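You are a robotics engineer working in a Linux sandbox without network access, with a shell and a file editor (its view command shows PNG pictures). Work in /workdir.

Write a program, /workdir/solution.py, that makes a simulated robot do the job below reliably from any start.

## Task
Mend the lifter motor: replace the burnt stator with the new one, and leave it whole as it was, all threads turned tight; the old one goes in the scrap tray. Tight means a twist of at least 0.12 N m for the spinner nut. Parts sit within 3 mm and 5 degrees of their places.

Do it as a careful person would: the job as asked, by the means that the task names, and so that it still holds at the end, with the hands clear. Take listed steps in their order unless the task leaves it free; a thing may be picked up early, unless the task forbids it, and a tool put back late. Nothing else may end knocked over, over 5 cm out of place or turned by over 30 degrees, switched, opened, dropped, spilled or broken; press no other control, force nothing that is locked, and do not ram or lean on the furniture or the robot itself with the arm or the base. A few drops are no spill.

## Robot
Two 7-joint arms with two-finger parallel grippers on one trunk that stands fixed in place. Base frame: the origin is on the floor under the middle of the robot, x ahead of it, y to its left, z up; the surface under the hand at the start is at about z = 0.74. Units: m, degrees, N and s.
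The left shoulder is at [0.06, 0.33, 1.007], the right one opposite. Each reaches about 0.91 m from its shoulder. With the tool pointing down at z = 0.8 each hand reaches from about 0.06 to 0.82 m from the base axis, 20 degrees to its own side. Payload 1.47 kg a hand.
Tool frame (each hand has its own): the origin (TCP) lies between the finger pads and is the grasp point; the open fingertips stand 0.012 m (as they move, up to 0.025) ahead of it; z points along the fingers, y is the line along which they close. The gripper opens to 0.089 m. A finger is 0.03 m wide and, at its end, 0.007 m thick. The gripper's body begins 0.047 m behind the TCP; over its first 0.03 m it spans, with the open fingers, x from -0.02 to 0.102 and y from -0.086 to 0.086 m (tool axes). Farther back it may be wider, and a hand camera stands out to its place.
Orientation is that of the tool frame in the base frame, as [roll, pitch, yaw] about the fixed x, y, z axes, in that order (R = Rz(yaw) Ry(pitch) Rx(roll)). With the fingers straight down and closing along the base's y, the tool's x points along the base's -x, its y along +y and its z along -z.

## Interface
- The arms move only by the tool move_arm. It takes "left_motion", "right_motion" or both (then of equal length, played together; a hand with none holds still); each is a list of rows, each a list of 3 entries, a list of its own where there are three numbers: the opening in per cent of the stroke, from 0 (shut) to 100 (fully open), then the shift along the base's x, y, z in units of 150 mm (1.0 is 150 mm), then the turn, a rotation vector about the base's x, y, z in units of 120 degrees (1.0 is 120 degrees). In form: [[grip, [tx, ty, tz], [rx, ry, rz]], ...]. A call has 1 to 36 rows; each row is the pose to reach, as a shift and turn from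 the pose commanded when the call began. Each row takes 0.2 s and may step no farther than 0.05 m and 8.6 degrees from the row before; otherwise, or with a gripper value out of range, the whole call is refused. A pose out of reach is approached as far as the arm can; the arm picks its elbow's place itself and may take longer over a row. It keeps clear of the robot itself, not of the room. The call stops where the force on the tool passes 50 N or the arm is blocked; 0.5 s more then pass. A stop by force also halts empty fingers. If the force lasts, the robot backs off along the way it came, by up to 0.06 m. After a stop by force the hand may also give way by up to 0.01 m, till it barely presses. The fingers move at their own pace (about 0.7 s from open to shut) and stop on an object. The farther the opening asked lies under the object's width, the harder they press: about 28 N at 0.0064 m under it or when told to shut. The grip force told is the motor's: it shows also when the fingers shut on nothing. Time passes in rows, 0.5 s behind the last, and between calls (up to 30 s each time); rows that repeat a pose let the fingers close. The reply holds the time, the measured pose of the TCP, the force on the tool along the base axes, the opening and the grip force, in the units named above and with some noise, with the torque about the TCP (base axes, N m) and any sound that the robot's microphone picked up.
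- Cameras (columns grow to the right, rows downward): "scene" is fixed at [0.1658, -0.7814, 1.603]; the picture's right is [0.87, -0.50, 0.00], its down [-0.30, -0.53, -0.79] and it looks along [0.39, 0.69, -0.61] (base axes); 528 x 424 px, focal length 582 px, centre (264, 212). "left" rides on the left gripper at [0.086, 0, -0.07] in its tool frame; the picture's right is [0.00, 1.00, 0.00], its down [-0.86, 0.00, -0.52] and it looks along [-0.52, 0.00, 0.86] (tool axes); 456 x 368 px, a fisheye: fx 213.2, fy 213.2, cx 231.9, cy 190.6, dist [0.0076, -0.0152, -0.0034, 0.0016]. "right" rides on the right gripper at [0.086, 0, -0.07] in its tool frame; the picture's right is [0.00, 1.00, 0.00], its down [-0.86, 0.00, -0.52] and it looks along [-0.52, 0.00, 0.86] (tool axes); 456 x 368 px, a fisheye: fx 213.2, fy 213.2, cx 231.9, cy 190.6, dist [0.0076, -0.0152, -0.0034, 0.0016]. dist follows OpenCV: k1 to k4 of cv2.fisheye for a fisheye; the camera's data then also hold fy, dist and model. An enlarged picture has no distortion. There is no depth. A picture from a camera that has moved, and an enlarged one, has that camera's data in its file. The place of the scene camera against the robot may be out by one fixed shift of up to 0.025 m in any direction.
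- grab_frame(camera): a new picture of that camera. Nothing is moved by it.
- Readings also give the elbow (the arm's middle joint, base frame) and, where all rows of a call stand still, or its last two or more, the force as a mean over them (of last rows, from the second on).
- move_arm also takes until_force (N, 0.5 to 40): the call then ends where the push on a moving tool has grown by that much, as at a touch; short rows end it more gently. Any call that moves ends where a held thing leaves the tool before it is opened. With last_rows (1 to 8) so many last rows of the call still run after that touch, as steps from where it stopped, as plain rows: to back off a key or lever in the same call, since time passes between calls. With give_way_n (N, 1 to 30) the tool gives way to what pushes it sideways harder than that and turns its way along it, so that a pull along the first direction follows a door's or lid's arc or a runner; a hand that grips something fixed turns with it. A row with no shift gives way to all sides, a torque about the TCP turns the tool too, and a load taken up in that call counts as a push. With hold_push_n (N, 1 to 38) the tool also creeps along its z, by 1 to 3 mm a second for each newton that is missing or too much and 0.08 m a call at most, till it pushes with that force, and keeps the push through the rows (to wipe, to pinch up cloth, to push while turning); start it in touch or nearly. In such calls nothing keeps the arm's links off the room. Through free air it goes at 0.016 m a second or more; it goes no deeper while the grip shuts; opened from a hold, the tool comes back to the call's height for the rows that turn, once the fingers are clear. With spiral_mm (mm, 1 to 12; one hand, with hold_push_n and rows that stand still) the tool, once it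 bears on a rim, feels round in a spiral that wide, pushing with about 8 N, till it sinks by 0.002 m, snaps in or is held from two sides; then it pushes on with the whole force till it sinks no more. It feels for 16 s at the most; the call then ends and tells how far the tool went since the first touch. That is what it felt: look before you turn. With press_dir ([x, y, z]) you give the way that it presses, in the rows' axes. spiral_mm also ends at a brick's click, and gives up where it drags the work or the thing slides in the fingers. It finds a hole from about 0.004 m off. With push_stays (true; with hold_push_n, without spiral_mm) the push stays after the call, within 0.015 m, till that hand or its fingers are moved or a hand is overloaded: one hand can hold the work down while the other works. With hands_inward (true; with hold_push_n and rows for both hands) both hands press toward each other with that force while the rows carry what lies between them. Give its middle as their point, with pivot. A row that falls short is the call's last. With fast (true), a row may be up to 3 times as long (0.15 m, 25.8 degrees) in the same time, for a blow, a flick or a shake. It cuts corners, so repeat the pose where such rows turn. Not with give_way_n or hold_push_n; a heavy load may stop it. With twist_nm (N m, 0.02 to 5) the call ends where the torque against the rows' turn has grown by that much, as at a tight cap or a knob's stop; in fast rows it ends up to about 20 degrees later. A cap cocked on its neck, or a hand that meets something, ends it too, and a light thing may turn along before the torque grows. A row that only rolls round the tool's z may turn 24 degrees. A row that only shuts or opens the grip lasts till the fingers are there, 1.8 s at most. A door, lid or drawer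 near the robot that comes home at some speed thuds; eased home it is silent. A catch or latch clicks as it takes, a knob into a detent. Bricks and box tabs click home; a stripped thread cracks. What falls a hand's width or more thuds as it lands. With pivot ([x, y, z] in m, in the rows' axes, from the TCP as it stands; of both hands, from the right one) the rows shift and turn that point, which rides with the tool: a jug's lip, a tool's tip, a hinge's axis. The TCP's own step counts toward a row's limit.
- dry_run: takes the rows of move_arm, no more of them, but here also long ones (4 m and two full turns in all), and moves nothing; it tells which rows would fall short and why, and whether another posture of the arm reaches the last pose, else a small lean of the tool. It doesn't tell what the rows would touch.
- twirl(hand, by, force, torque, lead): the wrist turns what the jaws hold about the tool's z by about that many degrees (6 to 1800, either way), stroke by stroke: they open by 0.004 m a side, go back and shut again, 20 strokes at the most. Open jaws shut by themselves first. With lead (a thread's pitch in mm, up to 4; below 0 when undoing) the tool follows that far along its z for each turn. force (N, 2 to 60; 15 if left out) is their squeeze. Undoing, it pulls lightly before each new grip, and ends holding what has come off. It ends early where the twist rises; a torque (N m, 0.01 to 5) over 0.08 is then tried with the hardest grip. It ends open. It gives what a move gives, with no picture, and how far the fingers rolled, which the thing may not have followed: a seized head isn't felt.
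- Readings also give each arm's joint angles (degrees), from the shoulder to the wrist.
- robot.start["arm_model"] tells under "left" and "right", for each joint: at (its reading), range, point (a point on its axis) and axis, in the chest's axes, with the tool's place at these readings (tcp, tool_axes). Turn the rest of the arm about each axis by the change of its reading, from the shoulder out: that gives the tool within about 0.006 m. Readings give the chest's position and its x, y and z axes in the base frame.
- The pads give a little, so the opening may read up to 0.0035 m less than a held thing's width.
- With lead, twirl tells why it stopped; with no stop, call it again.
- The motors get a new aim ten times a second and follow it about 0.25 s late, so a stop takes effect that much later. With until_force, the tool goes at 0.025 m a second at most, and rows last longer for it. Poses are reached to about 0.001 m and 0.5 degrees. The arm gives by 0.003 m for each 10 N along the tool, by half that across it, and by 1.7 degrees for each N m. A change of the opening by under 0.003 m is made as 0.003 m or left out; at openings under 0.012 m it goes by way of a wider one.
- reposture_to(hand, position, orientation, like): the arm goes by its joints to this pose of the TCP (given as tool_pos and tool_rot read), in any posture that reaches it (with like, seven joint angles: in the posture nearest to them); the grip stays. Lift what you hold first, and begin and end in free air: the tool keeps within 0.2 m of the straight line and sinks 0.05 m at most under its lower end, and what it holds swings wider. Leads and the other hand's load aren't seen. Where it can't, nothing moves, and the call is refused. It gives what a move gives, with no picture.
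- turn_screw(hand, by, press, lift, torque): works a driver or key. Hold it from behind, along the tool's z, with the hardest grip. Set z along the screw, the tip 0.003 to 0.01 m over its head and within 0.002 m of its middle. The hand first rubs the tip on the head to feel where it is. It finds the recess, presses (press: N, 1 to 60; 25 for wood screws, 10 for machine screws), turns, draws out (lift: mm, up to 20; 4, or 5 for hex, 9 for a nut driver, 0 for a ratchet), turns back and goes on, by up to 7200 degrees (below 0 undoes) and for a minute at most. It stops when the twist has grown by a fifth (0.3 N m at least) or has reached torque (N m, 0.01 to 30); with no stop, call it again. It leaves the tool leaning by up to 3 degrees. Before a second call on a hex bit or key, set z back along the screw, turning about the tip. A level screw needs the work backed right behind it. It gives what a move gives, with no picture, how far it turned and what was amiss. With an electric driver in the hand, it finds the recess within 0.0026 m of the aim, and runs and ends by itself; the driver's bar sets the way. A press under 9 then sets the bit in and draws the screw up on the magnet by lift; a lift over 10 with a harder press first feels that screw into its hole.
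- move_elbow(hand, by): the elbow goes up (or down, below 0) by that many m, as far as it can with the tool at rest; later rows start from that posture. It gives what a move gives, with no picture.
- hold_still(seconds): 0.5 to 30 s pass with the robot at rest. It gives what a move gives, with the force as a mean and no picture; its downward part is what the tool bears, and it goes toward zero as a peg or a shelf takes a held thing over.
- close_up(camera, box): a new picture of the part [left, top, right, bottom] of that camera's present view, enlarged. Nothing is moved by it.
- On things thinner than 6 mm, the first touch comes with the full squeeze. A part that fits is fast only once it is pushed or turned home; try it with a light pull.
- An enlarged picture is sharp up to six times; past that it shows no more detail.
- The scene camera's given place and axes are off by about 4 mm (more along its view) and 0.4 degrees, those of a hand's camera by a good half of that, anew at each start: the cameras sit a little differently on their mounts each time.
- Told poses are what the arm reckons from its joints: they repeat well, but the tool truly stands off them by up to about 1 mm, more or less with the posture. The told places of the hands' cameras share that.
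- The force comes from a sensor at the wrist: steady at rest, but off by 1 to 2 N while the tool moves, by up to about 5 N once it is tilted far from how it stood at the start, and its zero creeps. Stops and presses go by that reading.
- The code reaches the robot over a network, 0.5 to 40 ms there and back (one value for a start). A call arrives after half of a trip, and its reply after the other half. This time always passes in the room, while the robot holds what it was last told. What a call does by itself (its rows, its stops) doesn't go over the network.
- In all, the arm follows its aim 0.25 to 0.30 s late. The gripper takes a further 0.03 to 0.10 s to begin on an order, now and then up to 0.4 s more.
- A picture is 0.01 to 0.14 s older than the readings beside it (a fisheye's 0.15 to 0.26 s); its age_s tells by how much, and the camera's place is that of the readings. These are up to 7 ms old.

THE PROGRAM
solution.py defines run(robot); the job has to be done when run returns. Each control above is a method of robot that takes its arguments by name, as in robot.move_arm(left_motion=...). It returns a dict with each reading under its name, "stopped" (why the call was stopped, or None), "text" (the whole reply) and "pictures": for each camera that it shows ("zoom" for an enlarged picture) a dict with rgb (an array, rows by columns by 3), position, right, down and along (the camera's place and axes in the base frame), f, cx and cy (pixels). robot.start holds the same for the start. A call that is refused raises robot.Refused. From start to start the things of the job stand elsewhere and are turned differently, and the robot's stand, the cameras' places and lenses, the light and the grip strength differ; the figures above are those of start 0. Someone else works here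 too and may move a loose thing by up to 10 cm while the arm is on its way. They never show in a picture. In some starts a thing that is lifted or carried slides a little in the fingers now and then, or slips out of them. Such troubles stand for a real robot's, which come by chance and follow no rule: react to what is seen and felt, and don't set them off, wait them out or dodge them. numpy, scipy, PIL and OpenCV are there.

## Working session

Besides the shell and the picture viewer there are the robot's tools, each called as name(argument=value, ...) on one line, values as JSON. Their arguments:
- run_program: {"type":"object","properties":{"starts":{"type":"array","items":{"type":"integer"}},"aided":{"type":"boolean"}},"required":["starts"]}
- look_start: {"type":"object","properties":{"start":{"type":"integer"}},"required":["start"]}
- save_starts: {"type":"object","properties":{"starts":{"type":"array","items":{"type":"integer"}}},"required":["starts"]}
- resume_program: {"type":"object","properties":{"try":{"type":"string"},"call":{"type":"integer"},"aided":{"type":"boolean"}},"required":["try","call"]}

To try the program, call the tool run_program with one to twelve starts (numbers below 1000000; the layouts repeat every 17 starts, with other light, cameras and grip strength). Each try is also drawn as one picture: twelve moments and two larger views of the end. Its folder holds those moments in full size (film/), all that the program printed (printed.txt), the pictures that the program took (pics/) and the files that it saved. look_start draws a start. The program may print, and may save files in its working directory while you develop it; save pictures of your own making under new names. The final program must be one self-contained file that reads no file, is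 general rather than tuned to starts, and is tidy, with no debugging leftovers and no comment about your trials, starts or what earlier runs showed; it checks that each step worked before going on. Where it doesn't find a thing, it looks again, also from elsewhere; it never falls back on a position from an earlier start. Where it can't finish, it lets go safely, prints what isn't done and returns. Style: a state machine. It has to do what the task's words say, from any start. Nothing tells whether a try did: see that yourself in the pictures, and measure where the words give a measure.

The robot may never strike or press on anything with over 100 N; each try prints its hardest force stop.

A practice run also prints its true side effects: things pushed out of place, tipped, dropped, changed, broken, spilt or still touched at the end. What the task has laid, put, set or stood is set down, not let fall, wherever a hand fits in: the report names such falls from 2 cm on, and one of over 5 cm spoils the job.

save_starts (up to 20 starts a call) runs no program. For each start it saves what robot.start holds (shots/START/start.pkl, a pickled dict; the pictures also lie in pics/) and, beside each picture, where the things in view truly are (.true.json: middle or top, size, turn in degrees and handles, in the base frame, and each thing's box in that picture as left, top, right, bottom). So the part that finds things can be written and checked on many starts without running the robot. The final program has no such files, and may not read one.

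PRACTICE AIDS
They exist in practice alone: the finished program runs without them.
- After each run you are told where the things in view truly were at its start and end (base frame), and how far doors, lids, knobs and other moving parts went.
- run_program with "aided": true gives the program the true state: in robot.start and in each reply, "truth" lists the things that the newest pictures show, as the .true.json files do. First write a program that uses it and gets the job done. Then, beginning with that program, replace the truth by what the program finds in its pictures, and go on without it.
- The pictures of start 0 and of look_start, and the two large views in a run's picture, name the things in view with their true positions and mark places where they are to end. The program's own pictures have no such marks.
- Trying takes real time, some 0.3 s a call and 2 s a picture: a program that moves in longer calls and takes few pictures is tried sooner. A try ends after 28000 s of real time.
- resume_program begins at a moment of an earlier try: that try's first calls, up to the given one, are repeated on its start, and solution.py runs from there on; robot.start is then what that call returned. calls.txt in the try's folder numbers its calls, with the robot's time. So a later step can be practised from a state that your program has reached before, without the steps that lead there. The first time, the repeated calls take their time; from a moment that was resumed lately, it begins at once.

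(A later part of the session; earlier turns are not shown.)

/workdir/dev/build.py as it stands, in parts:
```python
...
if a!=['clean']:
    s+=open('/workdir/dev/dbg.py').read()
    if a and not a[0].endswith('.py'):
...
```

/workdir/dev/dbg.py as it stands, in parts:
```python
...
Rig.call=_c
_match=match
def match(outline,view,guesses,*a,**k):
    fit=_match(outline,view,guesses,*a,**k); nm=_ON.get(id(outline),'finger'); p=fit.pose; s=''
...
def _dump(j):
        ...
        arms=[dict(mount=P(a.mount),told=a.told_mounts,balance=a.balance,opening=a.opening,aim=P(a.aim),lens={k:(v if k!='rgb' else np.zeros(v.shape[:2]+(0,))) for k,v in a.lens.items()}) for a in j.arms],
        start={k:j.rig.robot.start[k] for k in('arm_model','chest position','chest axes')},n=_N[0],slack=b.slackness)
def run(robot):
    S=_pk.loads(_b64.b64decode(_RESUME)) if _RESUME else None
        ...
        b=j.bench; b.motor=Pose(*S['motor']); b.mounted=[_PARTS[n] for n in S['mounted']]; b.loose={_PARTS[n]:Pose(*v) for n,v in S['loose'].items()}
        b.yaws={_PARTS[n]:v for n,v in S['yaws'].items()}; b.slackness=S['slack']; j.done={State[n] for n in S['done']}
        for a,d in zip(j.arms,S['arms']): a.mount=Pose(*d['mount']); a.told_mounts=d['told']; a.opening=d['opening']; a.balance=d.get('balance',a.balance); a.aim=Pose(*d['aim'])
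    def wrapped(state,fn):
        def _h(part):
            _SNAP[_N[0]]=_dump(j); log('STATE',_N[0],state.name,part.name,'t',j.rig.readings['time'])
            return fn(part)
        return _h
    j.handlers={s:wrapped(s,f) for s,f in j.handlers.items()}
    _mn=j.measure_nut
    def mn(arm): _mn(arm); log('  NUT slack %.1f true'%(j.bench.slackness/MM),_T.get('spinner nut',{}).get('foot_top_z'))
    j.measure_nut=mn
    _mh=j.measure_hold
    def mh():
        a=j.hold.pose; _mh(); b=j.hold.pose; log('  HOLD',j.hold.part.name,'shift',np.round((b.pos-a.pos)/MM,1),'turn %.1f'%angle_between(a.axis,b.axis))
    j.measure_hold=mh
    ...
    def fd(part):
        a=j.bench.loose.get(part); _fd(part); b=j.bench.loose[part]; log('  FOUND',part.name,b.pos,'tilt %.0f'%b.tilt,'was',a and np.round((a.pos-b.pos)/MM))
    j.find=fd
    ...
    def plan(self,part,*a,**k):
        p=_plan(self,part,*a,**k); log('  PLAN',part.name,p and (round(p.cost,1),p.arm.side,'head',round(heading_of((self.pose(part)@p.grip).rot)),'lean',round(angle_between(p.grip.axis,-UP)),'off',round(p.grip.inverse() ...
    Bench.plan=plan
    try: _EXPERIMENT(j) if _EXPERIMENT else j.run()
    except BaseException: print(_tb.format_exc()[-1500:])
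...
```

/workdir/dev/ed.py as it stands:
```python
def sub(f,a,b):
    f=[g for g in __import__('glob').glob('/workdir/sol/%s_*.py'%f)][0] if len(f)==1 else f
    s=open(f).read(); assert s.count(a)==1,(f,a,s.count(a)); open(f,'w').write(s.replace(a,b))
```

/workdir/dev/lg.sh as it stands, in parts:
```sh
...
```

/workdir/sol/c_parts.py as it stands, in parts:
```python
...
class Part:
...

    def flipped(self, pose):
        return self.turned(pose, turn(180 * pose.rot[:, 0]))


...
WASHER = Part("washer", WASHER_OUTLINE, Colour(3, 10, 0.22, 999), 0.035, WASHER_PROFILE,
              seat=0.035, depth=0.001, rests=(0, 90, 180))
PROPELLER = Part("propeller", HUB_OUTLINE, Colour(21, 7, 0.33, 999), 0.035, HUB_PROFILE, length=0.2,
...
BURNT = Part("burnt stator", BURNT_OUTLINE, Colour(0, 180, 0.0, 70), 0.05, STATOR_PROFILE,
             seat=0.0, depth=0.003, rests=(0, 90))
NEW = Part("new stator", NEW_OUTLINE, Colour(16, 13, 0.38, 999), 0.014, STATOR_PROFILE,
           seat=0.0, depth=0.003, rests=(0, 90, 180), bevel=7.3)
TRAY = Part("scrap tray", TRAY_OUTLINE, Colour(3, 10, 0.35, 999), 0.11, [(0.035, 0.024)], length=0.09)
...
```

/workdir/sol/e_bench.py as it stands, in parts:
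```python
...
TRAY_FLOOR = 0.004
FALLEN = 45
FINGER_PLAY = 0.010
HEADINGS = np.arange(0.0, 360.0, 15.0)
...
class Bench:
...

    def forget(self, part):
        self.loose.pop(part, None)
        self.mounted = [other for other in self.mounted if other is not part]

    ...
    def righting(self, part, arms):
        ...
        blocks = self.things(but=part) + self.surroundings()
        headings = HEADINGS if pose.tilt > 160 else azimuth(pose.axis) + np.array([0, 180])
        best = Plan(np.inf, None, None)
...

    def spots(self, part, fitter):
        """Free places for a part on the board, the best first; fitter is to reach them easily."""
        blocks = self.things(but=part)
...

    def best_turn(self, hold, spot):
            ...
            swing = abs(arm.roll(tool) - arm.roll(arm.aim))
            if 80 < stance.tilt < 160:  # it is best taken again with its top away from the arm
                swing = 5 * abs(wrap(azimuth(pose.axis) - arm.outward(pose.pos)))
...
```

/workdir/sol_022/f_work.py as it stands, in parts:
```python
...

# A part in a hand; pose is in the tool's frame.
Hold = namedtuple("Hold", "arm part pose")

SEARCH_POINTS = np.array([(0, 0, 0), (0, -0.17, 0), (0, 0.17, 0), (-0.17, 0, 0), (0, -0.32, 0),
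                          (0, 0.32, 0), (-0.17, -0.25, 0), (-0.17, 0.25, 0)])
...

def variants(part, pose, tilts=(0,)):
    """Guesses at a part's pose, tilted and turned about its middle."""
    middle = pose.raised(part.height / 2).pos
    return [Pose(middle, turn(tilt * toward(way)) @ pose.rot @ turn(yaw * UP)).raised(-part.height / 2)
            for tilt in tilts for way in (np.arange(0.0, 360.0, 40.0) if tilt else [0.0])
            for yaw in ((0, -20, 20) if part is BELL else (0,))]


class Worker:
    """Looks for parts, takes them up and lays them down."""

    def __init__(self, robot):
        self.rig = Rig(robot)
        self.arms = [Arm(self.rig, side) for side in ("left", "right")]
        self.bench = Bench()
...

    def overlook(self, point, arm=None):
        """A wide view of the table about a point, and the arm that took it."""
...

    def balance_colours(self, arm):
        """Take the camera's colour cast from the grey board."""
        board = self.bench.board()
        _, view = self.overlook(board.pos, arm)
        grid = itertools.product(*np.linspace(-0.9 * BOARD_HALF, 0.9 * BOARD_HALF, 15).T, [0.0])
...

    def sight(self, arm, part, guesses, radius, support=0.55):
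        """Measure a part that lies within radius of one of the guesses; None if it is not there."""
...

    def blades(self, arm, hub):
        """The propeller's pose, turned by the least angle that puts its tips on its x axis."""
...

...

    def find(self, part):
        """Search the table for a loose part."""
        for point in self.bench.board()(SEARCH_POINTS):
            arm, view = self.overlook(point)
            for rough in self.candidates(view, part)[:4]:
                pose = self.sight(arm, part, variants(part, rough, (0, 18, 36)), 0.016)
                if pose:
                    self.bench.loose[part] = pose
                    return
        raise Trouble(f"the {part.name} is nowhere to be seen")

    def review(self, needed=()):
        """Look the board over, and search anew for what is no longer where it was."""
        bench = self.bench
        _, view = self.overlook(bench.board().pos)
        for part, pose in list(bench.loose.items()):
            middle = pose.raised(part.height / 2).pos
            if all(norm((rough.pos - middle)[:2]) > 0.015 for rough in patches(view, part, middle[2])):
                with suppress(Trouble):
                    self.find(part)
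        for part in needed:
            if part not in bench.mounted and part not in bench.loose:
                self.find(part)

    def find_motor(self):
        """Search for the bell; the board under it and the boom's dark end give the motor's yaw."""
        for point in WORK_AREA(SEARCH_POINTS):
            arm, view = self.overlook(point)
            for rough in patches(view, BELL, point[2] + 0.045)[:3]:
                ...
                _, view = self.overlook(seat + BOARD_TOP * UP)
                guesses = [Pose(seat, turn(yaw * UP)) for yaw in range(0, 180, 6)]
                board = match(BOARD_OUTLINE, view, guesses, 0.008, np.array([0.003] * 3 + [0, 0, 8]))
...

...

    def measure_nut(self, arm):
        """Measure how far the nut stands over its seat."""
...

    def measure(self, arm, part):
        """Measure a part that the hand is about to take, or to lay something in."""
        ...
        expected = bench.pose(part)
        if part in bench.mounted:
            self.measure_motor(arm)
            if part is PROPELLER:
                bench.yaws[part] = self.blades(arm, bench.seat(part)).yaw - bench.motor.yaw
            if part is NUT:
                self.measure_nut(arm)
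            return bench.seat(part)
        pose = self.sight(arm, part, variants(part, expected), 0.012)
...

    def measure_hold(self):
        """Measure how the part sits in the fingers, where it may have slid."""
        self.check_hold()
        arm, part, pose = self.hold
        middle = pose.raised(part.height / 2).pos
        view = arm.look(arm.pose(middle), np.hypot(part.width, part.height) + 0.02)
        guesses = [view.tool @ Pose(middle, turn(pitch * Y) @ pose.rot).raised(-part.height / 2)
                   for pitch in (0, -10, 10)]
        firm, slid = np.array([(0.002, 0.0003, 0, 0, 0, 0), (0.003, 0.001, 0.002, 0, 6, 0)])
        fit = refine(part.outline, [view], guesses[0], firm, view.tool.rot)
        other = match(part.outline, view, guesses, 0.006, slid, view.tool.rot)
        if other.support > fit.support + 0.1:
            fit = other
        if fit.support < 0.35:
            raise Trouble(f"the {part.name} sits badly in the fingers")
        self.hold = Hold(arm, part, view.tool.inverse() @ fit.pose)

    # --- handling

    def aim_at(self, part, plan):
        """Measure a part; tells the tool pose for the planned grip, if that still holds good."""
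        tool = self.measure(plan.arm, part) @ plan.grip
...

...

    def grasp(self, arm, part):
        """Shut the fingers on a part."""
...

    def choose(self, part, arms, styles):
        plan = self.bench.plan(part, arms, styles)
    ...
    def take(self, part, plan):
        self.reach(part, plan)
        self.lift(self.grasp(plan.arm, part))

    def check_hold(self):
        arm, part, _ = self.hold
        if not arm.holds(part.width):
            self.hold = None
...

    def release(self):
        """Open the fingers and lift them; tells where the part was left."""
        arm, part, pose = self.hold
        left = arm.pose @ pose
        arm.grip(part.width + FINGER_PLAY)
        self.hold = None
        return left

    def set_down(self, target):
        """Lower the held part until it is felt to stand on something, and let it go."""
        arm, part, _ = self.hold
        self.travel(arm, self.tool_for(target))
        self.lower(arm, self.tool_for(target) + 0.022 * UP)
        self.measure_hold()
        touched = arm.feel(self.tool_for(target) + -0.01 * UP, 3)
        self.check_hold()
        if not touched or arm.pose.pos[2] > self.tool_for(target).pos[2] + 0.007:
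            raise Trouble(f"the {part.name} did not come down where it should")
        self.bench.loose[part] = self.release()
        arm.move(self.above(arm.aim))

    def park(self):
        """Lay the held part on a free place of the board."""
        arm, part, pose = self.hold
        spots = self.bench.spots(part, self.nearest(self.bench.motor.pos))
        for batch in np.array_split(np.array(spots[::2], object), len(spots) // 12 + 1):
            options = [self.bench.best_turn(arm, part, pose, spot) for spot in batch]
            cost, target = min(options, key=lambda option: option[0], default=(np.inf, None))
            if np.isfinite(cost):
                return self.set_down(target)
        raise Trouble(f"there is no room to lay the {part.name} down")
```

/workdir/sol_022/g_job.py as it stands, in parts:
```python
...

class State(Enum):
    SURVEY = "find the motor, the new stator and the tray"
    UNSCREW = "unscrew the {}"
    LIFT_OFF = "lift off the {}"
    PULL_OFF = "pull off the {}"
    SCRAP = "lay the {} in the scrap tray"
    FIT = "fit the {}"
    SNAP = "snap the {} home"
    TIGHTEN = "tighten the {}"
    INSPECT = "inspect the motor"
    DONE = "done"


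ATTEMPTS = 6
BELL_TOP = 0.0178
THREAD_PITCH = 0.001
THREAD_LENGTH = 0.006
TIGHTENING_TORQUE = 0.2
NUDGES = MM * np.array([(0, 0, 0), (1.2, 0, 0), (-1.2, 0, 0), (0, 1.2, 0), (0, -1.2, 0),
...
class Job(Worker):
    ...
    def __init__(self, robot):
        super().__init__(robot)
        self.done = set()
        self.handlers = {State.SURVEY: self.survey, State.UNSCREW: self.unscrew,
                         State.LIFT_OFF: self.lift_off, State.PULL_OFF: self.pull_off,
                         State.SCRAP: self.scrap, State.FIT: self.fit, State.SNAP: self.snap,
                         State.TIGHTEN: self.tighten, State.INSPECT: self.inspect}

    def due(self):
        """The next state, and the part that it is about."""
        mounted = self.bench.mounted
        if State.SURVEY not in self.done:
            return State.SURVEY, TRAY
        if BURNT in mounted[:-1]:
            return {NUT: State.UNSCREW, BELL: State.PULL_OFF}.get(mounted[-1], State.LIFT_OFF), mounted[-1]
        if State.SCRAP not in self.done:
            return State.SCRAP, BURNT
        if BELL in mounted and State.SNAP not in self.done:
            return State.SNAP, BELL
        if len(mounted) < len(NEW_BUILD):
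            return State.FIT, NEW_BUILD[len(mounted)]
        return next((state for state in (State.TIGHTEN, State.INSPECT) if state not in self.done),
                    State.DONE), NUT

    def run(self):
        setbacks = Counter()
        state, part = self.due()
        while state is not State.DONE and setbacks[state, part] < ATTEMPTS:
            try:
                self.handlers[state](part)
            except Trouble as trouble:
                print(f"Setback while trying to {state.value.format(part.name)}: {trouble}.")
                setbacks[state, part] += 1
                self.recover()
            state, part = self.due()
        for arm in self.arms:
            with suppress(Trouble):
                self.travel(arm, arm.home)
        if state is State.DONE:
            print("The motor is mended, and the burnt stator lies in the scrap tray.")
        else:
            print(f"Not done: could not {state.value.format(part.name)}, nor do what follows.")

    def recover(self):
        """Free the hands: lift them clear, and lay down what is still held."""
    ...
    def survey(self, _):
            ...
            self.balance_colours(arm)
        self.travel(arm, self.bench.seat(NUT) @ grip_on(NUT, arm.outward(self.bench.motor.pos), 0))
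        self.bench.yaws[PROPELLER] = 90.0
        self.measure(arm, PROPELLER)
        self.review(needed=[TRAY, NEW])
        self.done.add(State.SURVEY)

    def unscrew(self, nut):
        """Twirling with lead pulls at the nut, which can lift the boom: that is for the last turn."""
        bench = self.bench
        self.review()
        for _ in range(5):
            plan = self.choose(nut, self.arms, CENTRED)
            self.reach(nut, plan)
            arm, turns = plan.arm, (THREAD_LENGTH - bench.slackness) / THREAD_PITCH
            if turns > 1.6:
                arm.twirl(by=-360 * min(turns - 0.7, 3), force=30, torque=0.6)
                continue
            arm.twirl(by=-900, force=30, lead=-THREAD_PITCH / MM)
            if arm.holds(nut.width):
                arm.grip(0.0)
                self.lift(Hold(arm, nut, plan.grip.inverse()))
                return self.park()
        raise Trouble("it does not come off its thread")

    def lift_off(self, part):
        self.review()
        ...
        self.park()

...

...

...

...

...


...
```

```bash
cd /workdir && cat > /tmp/e.py <<'E'
exec(open('dev/ed.py').read())
def between(f,a,b,new):
    f=[g for g in __import__('glob').glob('/workdir/sol/%s_*.py'%f)][0]
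    s=open(f).read(); assert s.count(a)==1,(a,s.count(a)); i=s.index(a); j=s.index(b,i) if b else len(s); open(f,'w').write(s[:i]+new+s[j:])
sub('c','rests=(0, 90, 180))','rests=(0, 90))'); sub('c','rests=(0, 90, 180), bevel','rests=(0, 90), bevel')
sub('c','''    def flipped(self, pose):
''','''    def at_rest(self, pose):
        """A pose, tilted to the nearest one in which the part can lie."""
        rest = min(self.rests, key=lambda tilt: abs(tilt - pose.tilt))
        return self.turned(pose, turn((rest - pose.tilt) * unit(np.cross(UP, pose.axis))))

    def flipped(self, pose):
''')
sub('e','''FALLEN = 45
''','''FALLEN, INVERTED = 45, 150  # tilts
''')
sub('e','HEADINGS if pose.tilt > 160 else','HEADINGS if pose.tilt > INVERTED else')
sub('e','if 80 < stance.tilt < 160:','if FALLEN < stance.tilt < INVERTED:')
sub('e','''    def forget(self, part):
''','''    def knows(self, part):
        return part in self.mounted or part in self.loose

    def forget(self, part):
''')
sub('e','''    def spots(self, part, fitter):
''','''    def way_out(self, part):
        """A short straight slide that leaves room for the fingers at the propeller's hub."""
        pose, blocks = self.loose[part], self.things(but=part) + self.surroundings()
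        body = pose(np.array(list(itertools.product(np.linspace(-0.1, 0.1, 21), (-0.01, 0.01), [0.005]))))
        tight = min(clearance(body, blocks), 0.0) - MM
        options = []
        for shift in np.concatenate([ring(length, 0.0, 24) for length in np.arange(0.02, 0.09, 0.02)]):
            swept = body + np.linspace(0, 1, 12)[:, None, None] * shift
            if clearance(swept, blocks) > tight and self.floor(pose.pos + 1.2 * shift) == self.floor(pose.pos):
                room = min(self.room(part, (pose + shift) @ grip_on(part, way, 0)) for way in (0, 180))
                options.append((min(room, 0.015) - 0.05 * norm(shift), shift))
        return max(options, key=lambda option: option[0], default=(0, None))[1]

    def spots(self, part, fitter):
''')
between('f','# A part in a hand','SEARCH_POINTS =','''# A part in a hand; pose is in the tool's frame, stance as in a plan.
Hold = namedtuple("Hold", "arm part pose stance")

''')
between('f','def variants(','class Worker','''def variants(part, pose, tilts=(0,)):
    """Guesses at a part's pose, tilted and turned about its middle."""
    return [part.turned(pose, turn(tilt * toward(way)) @ turn(spin * pose.axis))
            for tilt in tilts for way in np.arange(0.0, 360.0, 20 if tilt > FALLEN else 40 if tilt else 360)
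            for spin in ((0, -20, 20) if part is BELL else (0,))]


def likeliest(fits, margin):
    """The first of some fits, the simplest, that is within margin of the best one."""
    best = max(fit.support for fit in fits)
    return next(fit for fit in fits if fit.support >= best - margin)


''')
between('f','    def overlook(','    def balance_colours','''    def hover(self, point, height, arm=None):
        """Bring a camera to look down on a point; tells its arm."""
        arm = arm or self.nearest(point)
        heading = arm.outward(point)
        vantage = Pose(point + height * (UP - 0.57 * toward(heading)), tool_rot(heading, 25))
        while arm.slack(self.above(vantage)) < 0.02:
            vantage += -0.01 * toward(heading)
        arm.opening = STROKE
        self.travel(arm, vantage)
        return arm

    def overlook(self, point, arm=None):
        """A wide view of the table about a point."""
        return self.hover(point, 0.23, arm).look(point, 0.45)

    def approach_motor(self):
        """Bring a hand over the motor, which its camera then sees aslant; tells its arm."""
        seat = self.bench.seat(NUT)
        arm = self.nearest(seat.pos)
        arm.opening = STROKE
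        self.travel(arm, Pose(seat.pos + 0.05 * UP, tool_rot(arm.outward(seat.pos))))
        return arm

''')
sub('f','_, view = self.overlook(board.pos, arm)','view = self.overlook(board.pos, arm)')
between('f','    def sight(','    def blades(','''    def sight(self, arm, part, guesses, radius):
        """Measure a loose part that lies within radius of one of the guesses; None if it is not there."""
        if guesses[0].tilt > INVERTED:
            pose = self.sight(arm, part, [part.flipped(guess) for guess in guesses], radius)
            return pose and part.flipped(pose)
        view = arm.look(guesses[0].raised(part.height / 2).pos,
                        (part.length if part is TRAY else np.hypot(part.width, part.height)) + 2 * radius + 0.01)
        spin = 8 if part in (BELL, TRAY) else 0
        free = match(part.outline, view, guesses, radius, np.array([0.003, 0.003, 0.005, 8, 8, spin]), tries=8)
        level = part.at_rest(free.pose)
        middle, stance = level.raised(part.height / 2).pos, part.stance(level.rot)
        height = self.bench.floor(middle) + stance.raised(part.height / 2).pos[2]
        grounded = level + (view.hit(view.project(middle), height) - middle)
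        swing = 8 if level.tilt > FALLEN else spin
        fits = [refine(part.outline, [view], pose, np.array([0.003, 0.003, rise, 0, 0, swing]), np.eye(3))
                for pose, rise in ((grounded, 0.0002), (level, 0.004))]
        pose, support = likeliest(fits + [free], 0.08)
        if support < (0.4 if part is TRAY else 0.68):
            return None
        if pose.tilt > FALLEN:
            return Pose(pose.pos, turn(azimuth(pose.axis) * UP) @ turn(pose.tilt * Y))
        if part in (NEW, BURNT):
            return teeth(view, pose)
        return self.blades(arm, pose) if part is PROPELLER else pose

    def inverted(self, arm, part, pose):
        """Whether a flat part shows the bevel of its underside."""
        if not part.bevel or pose.tilt > FALLEN:
            return False
        bevel = Outline([rim(part.bevel, part.height / MM, ANY, count=60)])
        view = arm.look(pose.raised(part.height).pos, 0.04)
        return refine(bevel, [view], pose, np.array([0.0001] * 2 + [0] * 4), spans=(3, 3)).support > 0.6

''')
between('f','    def find(self, part):','    def find_motor','''    def find(self, part):
        """Search for a part: on the motor, if it could have fallen there, and then on the table."""
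        bench = self.bench
        bench.forget(part)
        if part in (OLD_BUILD[len(bench.mounted):][:1] + NEW_BUILD[len(bench.mounted):][:1]):
            if self.measure_seat(self.approach_motor(), part):
                return
        tried = []
        for point in bench.board()(SEARCH_POINTS):
            for rough in self.candidates(self.overlook(point), part)[:4]:
                if any(norm(rough.pos - place) < 0.008 for place in tried):
                    continue
                tried.append(rough.pos)
                arm = self.hover(rough.pos, 0.13 if part is TRAY else 0.1)
                pose = self.sight(arm, part, variants(part, rough, (0, 18, 36) + part.rests[1:]), 0.02)
                if pose:
                    bench.loose[part] = part.flipped(pose) if self.inverted(arm, part, pose) else pose
                    return
        raise Trouble(f"the {part.name} is nowhere to be seen")

    def strays(self):
        """Look the board over; tells the parts that are no longer where they were."""
        view = self.overlook(self.bench.board().pos)
        middles = {part: pose.raised(part.height / 2).pos for part, pose in self.bench.loose.items()}
        return [part for part, middle in middles.items()
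                if all(norm((rough.pos - middle)[:2]) > 0.015 for rough in patches(view, part, middle[2]))]

''')
between('f','''            arm, view = self.overlook(point)
            for rough in patches(view, BELL''','''                guesses = [Pose(seat, turn(yaw''','''            arm = self.nearest(point)
            for rough in patches(self.overlook(point), BELL, point[2] + 0.045)[:3]:
                guesses = variants(BELL, Pose(rough.pos - 0.015 * UP))
                spread = np.array([0.003, 0.003, 0.004, 0, 0, 8])
                bell = match(BELL_OUTLINE, arm.look(rough.pos, 0.11), guesses, 0.02, spread)
                if bell.support < 0.3:
                    continue
                seat = bell.pose.raised(-BELL.seat).pos
                view = self.overlook(seat + BOARD_TOP * UP)
''')
between('f','    def measure_nut(','    def measure(self','''    def measure_seat(self, arm, part):
        """See whether a part is on the motor's axis: on its seat, or stuck above it."""
        bench = self.bench
        bench.forget(part)
        seat = bench.motor @ Pose(part.seat * UP, turn(bench.yaws[part] * UP))
        view = arm.look(seat.raised(part.height / 2 + 0.003).pos, np.hypot(part.width, part.height) + 0.03)
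        spread = np.array([0.0003, 0.0003, 0.003, 0, 0, 8 if part is BELL else 0])
        pose, support = max((refine(part.outline, [view], guess.raised(rise), spread)
                             for guess in variants(part, seat) for rise in np.arange(0, 13, 1.5) * MM),
                            key=lambda fit: fit.support)
        rise = pose.pos[2] - seat.pos[2]
        if support < 0.5 or rise < -0.0025:
            return False
        if part is PROPELLER:
            pose = self.blades(arm, pose)
        if part is NUT:
            bench.slackness = rise
        bench.yaws[part] = pose.yaw - bench.motor.yaw
        if rise < {NUT: 0.009, BELL: 0.005}.get(part, 0.0025):
            bench.mounted.append(part)
        else:
            bench.loose[part] = pose
        return True

''')
sub('f','''            if part is NUT:
                self.measure_nut(arm)
''','''            if part is NUT and not self.measure_seat(arm, part):
                raise Trouble("the nut is not on the shaft")
''')
sub('f','''        if part in bench.mounted:
            self.measure_motor(arm)''','''        if part in bench.mounted:
            self.measure_motor(arm)''')
between('f','    def measure_hold(','    # --- handling','''    def measure_hold(self):
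        """Measure how the part sits in the fingers, where it may have slid down or turned."""
        self.check_hold()
        arm, part, pose, _ = self.hold
        view = arm.look((arm.pose @ pose).raised(part.height / 2).pos + -0.004 * UP,
                        np.hypot(part.width, part.height) + 0.025)
        level = turn(heading_of(view.tool.rot) * UP)
        guesses = [view.tool @ pose + -sag * UP for sag in np.arange(0, 13, 1.5) * MM]
        spin = 3 if part is BELL else 0
        firm, sagged, turned = np.array([(0.002, 0.0003, 0, 0, 0, spin), (0.0005, 0.0003, 0.002, 0, 0, spin),
                                         (0.003, 0.001, 0.002, 0, 6, spin)])
        pitched = [part.turned(guess, turn(pitch * level[:, 1])) for guess in guesses[::2] for pitch in (0, -10, 10)]
        fit = likeliest([refine(part.outline, [view], guesses[0], firm, level),
                         max((refine(part.outline, [view], guess, sagged, level) for guess in guesses),
                             key=lambda fit: fit.support),
                         match(part.outline, view, pitched, 0.006, turned, level)], 0.07)
        if fit.support > 0.4:
            self.hold = self.hold._replace(pose=view.tool.inverse() @ fit.pose)
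        return fit.support > 0.4

''')
between('f','    def grasp(','    def choose(','''    def grasp(self, part, plan):
        """Shut the fingers on a part."""
        arm = plan.arm
        arm.grip(0.0)
        if not arm.holds(part.width):
            self.bench.loose.pop(part, None)
            raise Trouble(f"the fingers did not get hold of the {part.name}")
        return Hold(arm, part, arm.aim.inverse() @ self.bench.pose(part), plan.stance)

    def snagged(self, arm, part):
        """Whether the motor hangs on a gripped part; it is then let down again."""
        if not arm.holds(part.width) or arm.load - self.tare < 1.2:
            return False
        arm.feel(arm.aim + -0.03 * UP, 4)
        return True

    def lift(self, hold):
        """Lift a gripped part clear of where it was."""
        arm, part = hold[:2]
        mounted = part in self.bench.mounted
        clear = self.above(arm.aim)
        self.bench.forget(part)
        self.hold = hold
        if mounted:
            arm.feel(arm.aim + 0.008 * UP, 8, step=4 * MM)
            if self.snagged(arm, part):
                self.hold = None
                raise Trouble(f"the motor came up with the {part.name}")
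        self.check_hold()
        arm.move(clear, step=0.008 if mounted else 0.04)
        self.check_hold()

''')
sub('f','self.lift(self.grasp(plan.arm, part))','self.lift(self.grasp(part, plan))')
sub('f','''        arm, part, _ = self.hold
        if not arm.holds''','''        arm, part = self.hold[:2]
        if not arm.holds''')
between('f','    def release(',None,'''    def release(self):
        """Open the fingers; tells where the part was left."""
        arm, part, pose, _ = self.hold
        left = arm.pose @ pose
        self.hold = None
        arm.grip(part.width + FINGER_PLAY)
        return left

    def set_down(self, target):
        """Lower the held part until it is felt to stand on something, and let it go."""
        arm, part = self.hold[:2]
        self.travel(arm, self.tool_for(target))
        self.lower(arm, self.tool_for(target) + 0.022 * UP)
        if target.tilt < FALLEN:
            self.measure_hold()
        touched = arm.feel(self.tool_for(target) + -0.01 * UP, 3)
        self.check_hold()
        if not touched or arm.pose.pos[2] > self.tool_for(target).pos[2] + 0.012:
            raise Trouble(f"the {part.name} did not come down where it should")
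        self.bench.loose[part] = self.release()
        arm.move(self.above(arm.aim))

    def park(self):
        """Lay the held part on a free place of the board."""
        bench, part = self.bench, self.hold.part
        spots = bench.spots(part, self.nearest(bench.motor.pos))
        for batch in np.array_split(np.array(spots[::2], object), len(spots) // 12 + 1):
            options = [bench.best_turn(self.hold, spot) for spot in batch]
            cost, target = min(options, key=lambda option: option[0], default=(np.inf, None))
            if np.isfinite(cost):
                self.set_down(target)
                if target.tilt < INVERTED:
                    bench.loose[part] = part.at_rest(bench.loose[part])
                return
        raise Trouble(f"there is no room to lay the {part.name} down")
''')
# ---- job
between('g','class State(Enum):','ATTEMPTS =','''class State(Enum):
    SURVEY = "find the motor"
    REVIEW = "look the board over"
    SEARCH = "find the {}"
    RIGHT = "stand the {} up"
    DRAG = "draw the {} into the open"
    UNSCREW = "unscrew the {}"
    LIFT_OFF = "lift off the {}"
    PULL_OFF = "pull off the {}"
    SCRAP = "lay the {} in the scrap tray"
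    FIT = "fit the {}"
    SNAP = "snap the {} home"
    TIGHTEN = "tighten the {}"
    INSPECT = "inspect the work"
    DONE = "done"


''')
sub('g','ATTEMPTS = 6','ATTEMPTS = 8')
between('g','        self.done = set()','    def recover','''        self.done = set()
        self.propeller_yaw = None
        self.handlers = {
            State.SURVEY: self.survey, State.REVIEW: self.review, State.SEARCH: self.find,
            State.RIGHT: self.right, State.DRAG: self.drag, State.UNSCREW: self.unscrew,
            State.LIFT_OFF: self.lift_off, State.PULL_OFF: self.pull_off, State.SCRAP: self.scrap,
            State.FIT: self.fit, State.SNAP: self.snap, State.TIGHTEN: self.tighten, State.INSPECT: self.inspect}

    def step(self):
        """The step of the repair that is due, and the part that it is about."""
        mounted = self.bench.mounted
        if BURNT in mounted[:-1]:
            return {NUT: State.UNSCREW, BELL: State.PULL_OFF}.get(mounted[-1], State.LIFT_OFF), mounted[-1]
        if State.SCRAP not in self.done:
            return State.SCRAP, BURNT
        if BELL in mounted and State.SNAP not in self.done:
            return State.SNAP, BELL
        if mounted[-1:] == [PROPELLER] and abs(wrap(self.bench.yaws[PROPELLER] - self.propeller_yaw, 180)) > 3.5:
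            return State.LIFT_OFF, PROPELLER
        if len(mounted) < len(NEW_BUILD):
            return State.FIT, NEW_BUILD[len(mounted)]
        return next((state for state in (State.TIGHTEN, State.INSPECT) if state not in self.done), State.DONE), NUT

    def due(self):
        """The next state: the step that is due, or what has to be put right before it."""
        bench = self.bench
        if State.SURVEY not in self.done:
            return State.SURVEY, BELL
        state, part = self.step()
        if state is not State.DONE and State.REVIEW not in self.done:
            return State.REVIEW, part
        for other, pose in bench.loose.items():
            if pose.pos[2] > bench.motor.pos[2] + 0.01:  # it has come to lie on the motor
                state, part = State.LIFT_OFF, other
        for needed in (part, TRAY) if state is State.SCRAP else (part,):
            if not bench.knows(needed):
                return State.SEARCH, needed
        if part in bench.loose and part is PROPELLER and not bench.plan(part, self.arms, ANY_STYLE):
            return State.DRAG, part
        if part in bench.loose and bench.loose[part].tilt > FALLEN:
            return State.RIGHT, part
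        return state, part

    def run(self):
        attempts = Counter()
        state, part = self.due()
        while state is not State.DONE and attempts[state, part] < ATTEMPTS:
            attempts[state, part] += state is not State.REVIEW
            self.done.discard(State.REVIEW)
            try:
                self.handlers[state](part)
            except Trouble as trouble:
                print(f"Setback while trying to {state.value.format(part.name)}: {trouble}.")
                self.recover()
            state, part = self.due()
        for arm in self.arms:
            with suppress(Trouble):
                self.travel(arm, arm.home)
        if state is State.DONE:
            print("The motor is mended, and the burnt stator lies in the scrap tray.")
        else:
            print(f"Not done: could not {state.value.format(part.name)}, nor do what follows.")

''')
between('g','        self.travel(arm, self.bench.seat(NUT) @ grip_on','    def pull_off','''        self.bench.yaws[PROPELLER] = 90.0
        self.measure(self.approach_motor(), PROPELLER)
        self.propeller_yaw = self.bench.yaws[PROPELLER]
        self.done.add(State.SURVEY)

    def review(self, _):
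        """Search for all that has been moved, or has not been seen since it was lost."""
        self.done.add(State.REVIEW)
        wanted = NEW_BUILD + [TRAY] + ([] if State.SCRAP in self.done else [BURNT])
        for part in self.strays() + [part for part in wanted if not self.bench.knows(part)]:
            with suppress(Trouble):
                self.find(part)

    def right(self, part):
        plan = self.bench.righting(part, self.arms)
        if plan is None:
            self.bench.forget(part)
            raise Trouble("no hand has room to take it")
        self.take(part, plan)
        self.park()

    def drag(self, part):
        """The shut fingertips press lightly on the hub and slide it along."""
        bench = self.bench
        pose, shift = bench.loose[part], bench.way_out(part)
        skin, blocks = hand_skin(0.0), bench.things(but=part) + bench.surroundings()
        pushes = [Pose(part.height * UP, tool_rot(heading)).raised(-fingertip(0.0)) for heading in HEADINGS]
        cost, arm, push = min(((bench.cost(arm, push + pose.pos, skin, blocks), arm, push)
                               for arm in self.arms for push in pushes), key=lambda option: option[0])
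        if shift is None or not np.isfinite(cost):
            bench.forget(part)
            raise Trouble("it is hemmed in")
        arm.opening = STROKE
        self.travel(arm, push + pose.pos)
        push += self.measure(arm, part).pos
        arm.opening = 0.0
        arm.move(self.above(push))
        bench.forget(part)
        if arm.feel(push + -0.008 * UP, 3, step=2.5 * MM):
            arm.play([arm.aim + -0.002 * UP])
            arm.feel(arm.aim + shift, 12)
        arm.move(self.above(arm.aim))

    def unscrew(self, nut):
        """Twirling with lead pulls at the nut, which can lift the boom: that is for the last turn."""
        for _ in range(6):
            plan = self.choose(nut, self.arms, CENTRED)
            self.reach(nut, plan)
            arm, turns = plan.arm, (THREAD_LENGTH - self.bench.slackness) / THREAD_PITCH
            if turns > 1.3:
                arm.twirl(by=-360 * min(turns - 0.5, 3), force=30, torque=0.6)
                continue
            arm.twirl(by=-900, force=30, lead=-THREAD_PITCH / MM)
            if arm.holds(nut.width):
                arm.grip(0.0)
                if not self.snagged(arm, nut):
                    self.lift(Hold(arm, nut, plan.grip.inverse(), plan.stance))
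                    return self.park()
                arm.grip(nut.width + FINGER_PLAY)
        raise Trouble("it does not come off its thread")

    def lift_off(self, part):
        self.take(part, self.choose(part, self.arms, ANY_STYLE))
        self.park()

''')
sub('g','''        self.review()
        bench = self.bench
        helper''','''        bench = self.bench
        helper''')
sub('g','''        hold = self.grasp(puller, bell)
        puller.feel(puller.aim + 0.016 * UP, 35, step=0.8 * MM)
        if "pop" not in self.rig.heard:
            raise Trouble("it does not come off")
''','''        hold = self.grasp(bell, plan)
        puller.feel(puller.aim + 0.014 * UP, 35, step=0.8 * MM)
''')
sub('g','''        self.review(needed=[TRAY, stator])
''','')
sub('g','bench.best_turn(*self.hold, floor)','bench.best_turn(self.hold, floor)')
between('g','''        self.review(needed=[part])''','    def snap','''        bench.yaws.update({NEW: bench.yaws[BURNT], PROPELLER: self.propeller_yaw} if part is NEW else
                          {PROPELLER: self.propeller_yaw} if part is PROPELLER else {})
        bench.slackness = THREAD_LENGTH
        period = {NUT: 15, NEW: 30}.get(part, 360)
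        plan = bench.plan(part, self.arms, CENTRED if part is NUT else ANY_STYLE, bench.seat(part), period)
        if plan is None:
            return self.lift_off(part)
        self.take(part, plan)
        arm = plan.arm
        bench.yaws[part] += plan.turn
        self.stand_back(bench.seat(part), 0.02, 0.04)
        self.measure_motor(arm)
        self.slide_on()
        if part is NUT:
            arm.twirl(by=720, force=30, lead=THREAD_PITCH / MM)
        self.release()
        bench.mounted.append(part)
        arm.move(self.above(arm.aim))
        self.measure_seat(arm, part)
        if part not in bench.mounted:
            raise Trouble("it is not seen on its seat")

    def slide_on(self):
        """Lower the held part over the post or shaft, feeling round if it lands on the top."""
        arm, part = self.hold[:2]
        seat = self.bench.seat(part)
        entry = self.bench.top() - seat.pos[2] + 0.003
        arm.move(self.above(self.tool_for(seat)))
        for nudge in NUDGES @ turn(heading_of(arm.aim.rot) * UP).T:
            if not self.measure_hold() or part is NUT and self.hold.pose.pos[2] > fingertip(part.width) + 0.008:
                raise Trouble("it sits badly in the fingers")
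            arm.move(self.tool_for(seat) + nudge + entry * UP)
            arm.feel(self.tool_for(seat) + nudge + -0.012 * UP, 7, step=1.2 * MM)
            self.check_hold()
            for look in (False, True):
                if look:
                    self.measure_hold()
                if arm.pose.pos[2] - self.tool_for(seat).pos[2] < 0.004:
                    return
            arm.move(Pose([*arm.aim.pos[:2], self.tool_for(seat).pos[2] + entry], arm.aim.rot))
        raise Trouble("it does not slide on")

''')
between('g','    def start_thread','    def tighten','')
between('g','    def inspect','def run(robot)','''    def inspect(self, nut):
        """See that the tight nut is down on the washer, and that the tray holds the burnt stator."""
        bench = self.bench
        self.measure(self.approach_motor(), nut)
        if bench.slackness > 1.5 * MM:
            self.done.remove(State.TIGHTEN)
            self.unscrew(nut)
            raise Trouble("the nut stuck fast above its seat")
        tray = bench.loose.get(TRAY)
        if tray:
            floor = np.array(list(itertools.product(np.linspace(-0.04, 0.04, 21), np.linspace(-0.03, 0.03, 15), [0.01])))
            view = self.hover(tray.pos, 0.13).look(tray.pos, 0.12)
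            if view.shows(BURNT.colour, tray(floor)[None]).mean() < 0.08:
                self.done.remove(State.SCRAP)
                raise Trouble("the burnt stator is not in the tray")
        self.done.add(State.INSPECT)


''')
# debug wrapper
sub('dev/dbg.py','''    _mn=j.measure_nut
    def mn(arm): _mn(arm); log('  NUT slack %.1f true'%(j.bench.slackness/MM),_T.get('spinner nut',{}).get('foot_top_z'))
    j.measure_nut=mn
''','''    _ms=j.measure_seat
    def ms(arm,part):
        _R.clear(); r=_ms(arm,part); f=max(_R,key=lambda f:f.support)
        log(' ',_N[0],'SEAT',part.name,r,'mounted' if part in j.bench.mounted else 'not','%.2f rise %.1f yaw %.1f'%(f.support,(f.pose.pos[2]-j.bench.motor.pos[2]-part.seat)/MM,j.bench.yaws[part]),'true',_T.get(_TN[part.name],{}).get('foot_top_z')); return r
    j.measure_seat=ms
    _iv=j.inverted
    def iv(arm,part,pose):
        _R.clear(); r=_iv(arm,part,pose)
        if _R: log(' ',_N[0],'BEVEL',part.name,'%.2f'%_R[-1].support,'true tilt',_T.get(_TN[part.name],{}).get('tilt'))
        return r
    j.inverted=iv
    _rg=Bench.righting
    def rg(self,part,arms):
        p=_rg(self,part,arms); t=p and self.loose[part]@p.grip; log('  RIGHTING',part.name,p and (round(p.cost),p.arm.side,'head',round(heading_of(t.rot)),'lean',round(angle_between(t.axis,-UP)*np.sign(t.rot[2,0])),'to tilt',round(p.stance.tilt))); return p
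    Bench.righting=rg
''')
sub('dev/dbg.py',"a=j.hold.pose; _mh(); b=j.hold.pose; log('  HOLD',j.hold.part.name,'shift',np.round((b.pos-a.pos)/MM,1),'turn %.1f'%angle_between(a.axis,b.axis))",
 "a=j.hold.pose; r=_mh(); b=j.hold.pose; log('  HOLD',j.hold.part.name,r,_L[0],'shift',np.round((b.pos-a.pos)/MM,1),'turn %.1f'%angle_between(a.axis,b.axis),_err(j.hold.part,j.hold.arm.pose@b)); return r")
sub('dev/dbg.py',"b=j.bench.loose[part]; log('  FOUND',part.name,b.pos,'tilt %.0f'%b.tilt,'was',a and np.round((a.pos-b.pos)/MM))","b=j.bench.pose(part); log('  FOUND',part.name,b.pos,'tilt %.0f'%b.tilt,_L[0],'was',a and np.round((a.pos-b.pos)/MM),_err(part,b))")
sub('dev/dbg.py',"    j.handlers={s:wrapped(s,f) for s,f in j.handlers.items()}\n","")
sub('dev/dbg.py',"    try: _EXPERIMENT(j)","    j.handlers[State.SEARCH]=j.find; j.handlers={s:wrapped(s,f) for s,f in j.handlers.items()}\n    try: _EXPERIMENT(j)")
sub('dev/dbg.py',"_match=match\n","""_R=[]; _L=['']
_refine=refine
def refine(*a,**k): f=_refine(*a,**k); _R.append(f); return f
_likeliest=likeliest
def likeliest(fits,m): f=_likeliest(fits,m); _L[0]='/'.join('%.2f%s'%(g.support,'*'*(g is f)) for g in fits); return f
def _err(part,p):
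    o=_T.get(_TN[part.name]); return 'err %s tt %s'%(np.round((p.raised(part.height/2).pos-o['centre'])/MM,1),o['tilt']) if o else ''
_match=match
""")
sub('dev/dbg.py',"n=_N[0],slack=b.slackness)","n=_N[0],slack=b.slackness,py=j.propeller_yaw,heard=j.rig.heard)")
sub('dev/dbg.py',"j.done={State[n] for n in S['done']}","j.done={State[n] for n in S['done']}; j.propeller_yaw=S.get('py',90.0); j.rig.heard=S.get('heard','')")
sub('dev/dbg.py',"log('STATE',_N[0],state.name,part.name,'t',j.rig.readings['time'])","log('STATE' if state is not State.REVIEW else ' state',_N[0],state.name,part.name,'t',j.rig.readings['time'])")
sub('dev/dbg.py',"p and (round(p.cost,1),","p and (float(round(p.cost,1)),"); sub('dev/dbg.py',"'turn',p.turn))","'turn',float(p.turn)))")
E
python /tmp/e.py && cat >> dev/ed.py <<'E'
def between(f,a,b,new):
    f=[g for g in __import__('glob').glob('/workdir/sol/%s_*.py'%f)][0]
    s=open(f).read(); assert s.count(a)==1,(a,s.count(a)); i=s.index(a); j=s.index(b,i) if b else len(s); open(f,'w').write(s[:i]+new+s[j:])
E
python dev/build.py 022_start12 313
```

```text
1699 lines
```

resume_program(try="022_start12", call=313, aided=true)

```text
start 12: the program ran to its end; ended at 1019 s after 135 calls; force stops 0; side effects: none; picture: runs/023_start12/film.png
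truly, at the start (base frame, m): new stator middle [0.737, 0.085, 0.761], turned 35.0 degrees; lifter propeller middle [0.64, 0.13, 0.808], turned -90.0 degrees; propeller washer middle [0.64, 0.13, 0.816], turned -90.0 degrees; motor bell middle [0.64, 0.13, 0.804], turned -90.0 degrees; spinner nut middle [0.64, 0.13, 0.832], turned -90.0 degrees; scrap tray top [0.644, -0.098, 0.754], turned -176.0 degrees; scrap tray middle [0.644, -0.1, 0.761], turned -176.0 degrees; motor repair board middle [0.64, 0.13, 0.755], turned -90.0 degrees
truly, at the end (base frame, m): new stator middle [0.64, 0.13, 0.785], turned 61.0 degrees; lifter propeller middle [0.641, 0.13, 0.808], turned -90.0 degrees; propeller washer middle [0.64, 0.13, 0.816], turned -81.0 degrees; motor bell middle [0.64, 0.13, 0.804], turned -90.0 degrees; spinner nut middle [0.64, 0.13, 0.832], turned -30.0 degrees; burnt stator middle [0.643, -0.105, 0.759], turned 137.0 degrees; scrap tray top [0.644, -0.101, 0.753], turned -179.0 degrees; orange crew t-shirt middle [0.398, -0.45, 0.77], its own corners (two of the hem, then the upper outer ends) [[0.321, -0.429, 0.742], [0.387, -0.479, 0.745], [0.386, -0.536, 0.741], [0.343, -0.361, 0.741]], the middle of its top edge [0.497, -0.475, 0.749], 18% lying open; motor boom middle [0.64, 0.196, 0.774], turned -90.0 degrees; motor repair board middle [0.64, 0.13, 0.755], turned -90.0 degrees; scrap tray middle [0.644, -0.103, 0.761], turned -179.0 degrees
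Setback while trying to fit the spinner nut: the spinner nut is no longer where it was.
Setback while trying to fit the spinner nut: the spinner nut is no longer where it was.
Setback while trying to stand the spinner nut up: the left hand was stopped on its way down.
The motor is mended, and the burnt stator lies in the scrap tray.
```

```bash
cd /workdir && W=190 dev/lg.sh 023_start12 313 412 "move<travel|move<reach|FIT measure_hold| state" | cut -c1-190 | head -70
```

```text
 317 SEAT spinner nut False not 0.22 rise -1.4 yaw 0.0 true [0.75, 0.778]
 321 FIT sight spinner nut 0.69 [0.5761 0.0757 0.7568] tilt 33.1 yaw 44.9 moved [-2.6 -4.8 2.1] err [6.1 1. 3.2] tt 90 yaw -34.0
STATE 331 SEARCH spinner nut t 697.3
 333 SEAT spinner nut False not 0.30 rise -2.3 yaw 0.0 true [0.75, 0.778]
 337 FIT sight spinner nut 0.69 [0.5763 0.0738 0.7562] tilt 35.3 yaw 45.8 moved [-1.3 -7.3 1.5] err [2.3 2.7 2.4] tt 90 yaw -34.0
 FOUND spinner nut [0.5763 0.0738 0.7562] tilt 35 0.61/0.60/0.69* was None err [2.3 2.7 2.4] tt 90
STATE 339 FIT spinner nut t 707.3
 PLAN spinner nut None
 PLAN spinner nut (13.0, 'right', 'head', 75, 'lean', 45, 'off', -16, 'turn', 0.0)
 342 FIT sight spinner nut 0.31 [0.5737 0.0713 0.7542] tilt 40.0 yaw 44.8 moved [-2.5 -2.5 -2.1] err [ 0.6 0.8 -0.2] tt 90 yaw -34.0
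PRINT Setback while trying to fit the spinner nut: the spinner nut is no longer where it was.
 347 SEAT spinner nut False not 0.21 rise -1.8 yaw 0.0 true [0.75, 0.778]
 351 FIT sight spinner nut 0.69 [0.5768 0.0736 0.756 ] tilt 37.0 yaw 46.2 moved [-0.6 -6.5 1.3] err [2.6 2.9 2. ] tt 90 yaw -34.0
 FOUND spinner nut [0.5768 0.0736 0.756 ] tilt 37 0.53/0.52/0.69* was None err [2.6 2.9 2. ] tt 90
STATE 351 FIT spinner nut t 726.1
 PLAN spinner nut None
 PLAN spinner nut (9.2, 'right', 'head', 76, 'lean', 45, 'off', -16, 'turn', 0.0)
 354 FIT sight spinner nut 0.33 [0.5728 0.0726 0.7553] tilt 39.0 yaw 42.8 moved [-4. -1. -0.7] err [0.7 1.4 1. ] tt 90 yaw -34.0
PRINT Setback while trying to fit the spinner nut: the spinner nut is no longer where it was.
 359 SEAT spinner nut False not 0.26 rise -2.4 yaw 0.0 true [0.75, 0.778]
 363 FIT sight spinner nut 0.62 [0.5764 0.0735 0.7551] tilt 37.5 yaw 64.5 moved [-2.7 -6.3 0.4] err [2.4 2.9 1. ] tt 90 yaw -34.0
 385 FIT sight spinner nut 0.74 [0.5854 0.0876 0.7651] tilt 89.7 yaw 16.8 moved [11. -3.4 10.4] err [ 1.5 -0.1 1.2] tt 90 yaw -34.0
 FOUND spinner nut [0.5854 0.0876 0.7646] tilt 90 0.74*/0.74/0.74 was None err [ 1.6 -0.1 0.6] tt 90
STATE 385 RIGHT spinner nut t 777.8
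 RIGHTING spinner nut (52, 'left', 'head', 231, 'lean', -10, 'to tilt', 20)
 387 FIT sight spinner nut 0.95 [0.5823 0.0884 0.7648] tilt 90.4 yaw -123.6 moved [-3.1 0.7 0.2] err [-0.6 -0. 0.7] tt 90 yaw -34.0
 389 feel<lower<reach L 17 [0.5729, 0.074, 0.8145] [-179.7, 9.9, -123.6] J7 -52.7 F [-0.2, -0.62, 0.49] g 0.0297 {'uf': 6} 
 390 FIT sight spinner nut 0.92 [0.5829 0.0886 0.7639] tilt 89.9 yaw -124.0 moved [ 0.5 0.2 -0.7] err [-0.1 0.3 -0. ] tt 90 yaw -34.0
 392 feel<reach<take L 16 [0.5732, 0.0738, 0.7844] [-179.6, 9.9, -124.1] J7 -52.5 F [-0.3, -0.77, 0.18] g 0.0297 {'uf': 4} 
 393 grip<grasp<take L 4 [0.5732, 0.0738, 0.7844] [-179.6, 9.9, -124.1] J7 -52.5 F [-0.3, -0.8, 0.33] g 0.0196 
 394 move<lift<take L 6 [0.5731, 0.0742, 0.8705] [-179.6, 9.9, -124.1] J7 -54.8 F [-0.52, -0.48, 0.25] g 0.0196 
 396 feel<lower<set_down L 20 [0.5715, 0.094, 0.8088] [-179.7, -60.1, -53.9] J7 21.1 F [0.6, -0.1, -0.1] g 0.0 {'uf': 6} STOP stopped in row 16 (left hand): the held thing left the tool; the
PRINT Setback while trying to stand the spinner nut up: the left hand was stopped on its way down.
 397 move<recover<_run_code L 5 [0.5713, 0.0939, 0.8705] [-179.6, -60.2, -53.9] J7 21.5 F [0.5, -0.24, -0.05] g 0.0 
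 401 SEAT spinner nut False not 0.24 rise -2.7 yaw 0.0 true [0.754, 0.779]
 405 FIT sight spinner nut 1.00 [0.5782 0.0899 0.7544] tilt 1.9 yaw 90.0 moved [-0.2 -0.8 -0.3] err [1.4 1.2 0.9] tt 0 yaw 1.0
 FOUND spinner nut [0.5783 0.0902 0.7547] tilt 0 1.00*/1.00/1.00 was None err [1.3 1.2 1.2] tt 0
STATE 405 FIT spinner nut t 816.7
 PLAN spinner nut (3.7, 'left', 'head', 15, 'lean', 0, 'off', 0, 'turn', 60.0)
 407 FIT sight spinner nut 0.93 [0.5786 0.0907 0.7546] tilt 0.9 yaw 90.0 moved [ 0.3 0.5 -0.1] err [1.4 1.6 1.1] tt 0 yaw 1.0
 409 feel<lower<reach L 18 [0.5787, 0.0902, 0.8128] [-179.5, -0.4, 15.1] J7 78.3 F [-0.45, -0.42, 0.16] g 0.0297 {'uf': 6} 
 410 FIT sight spinner nut 0.96 [0.5787 0.0905 0.7551] tilt 0.3 yaw 90.0 moved [ 0.2 -0.1 0.4] err [1.7 1.5 1.6] tt 0 yaw 1.0
 411 feel<reach<take L 15 [0.5787, 0.0899, 0.7827] [-179.5, -0.4, 15.1] J7 78.9 F [-0.46, -0.64, 0.29] g 0.0297 {'uf': 4} 
 412 grip<grasp<take L 4 [0.5788, 0.0904, 0.7827] [-179.9, -0.1, 15.1] J7 78.6 F [-0.47, -0.75, 0.56] g 0.0196 
```

```bash
cd /workdir && python dev/mont.py 4 400 400 runs/023_start12/fit_{321,337,385,387}.jpg
```

```text
(no output)
```

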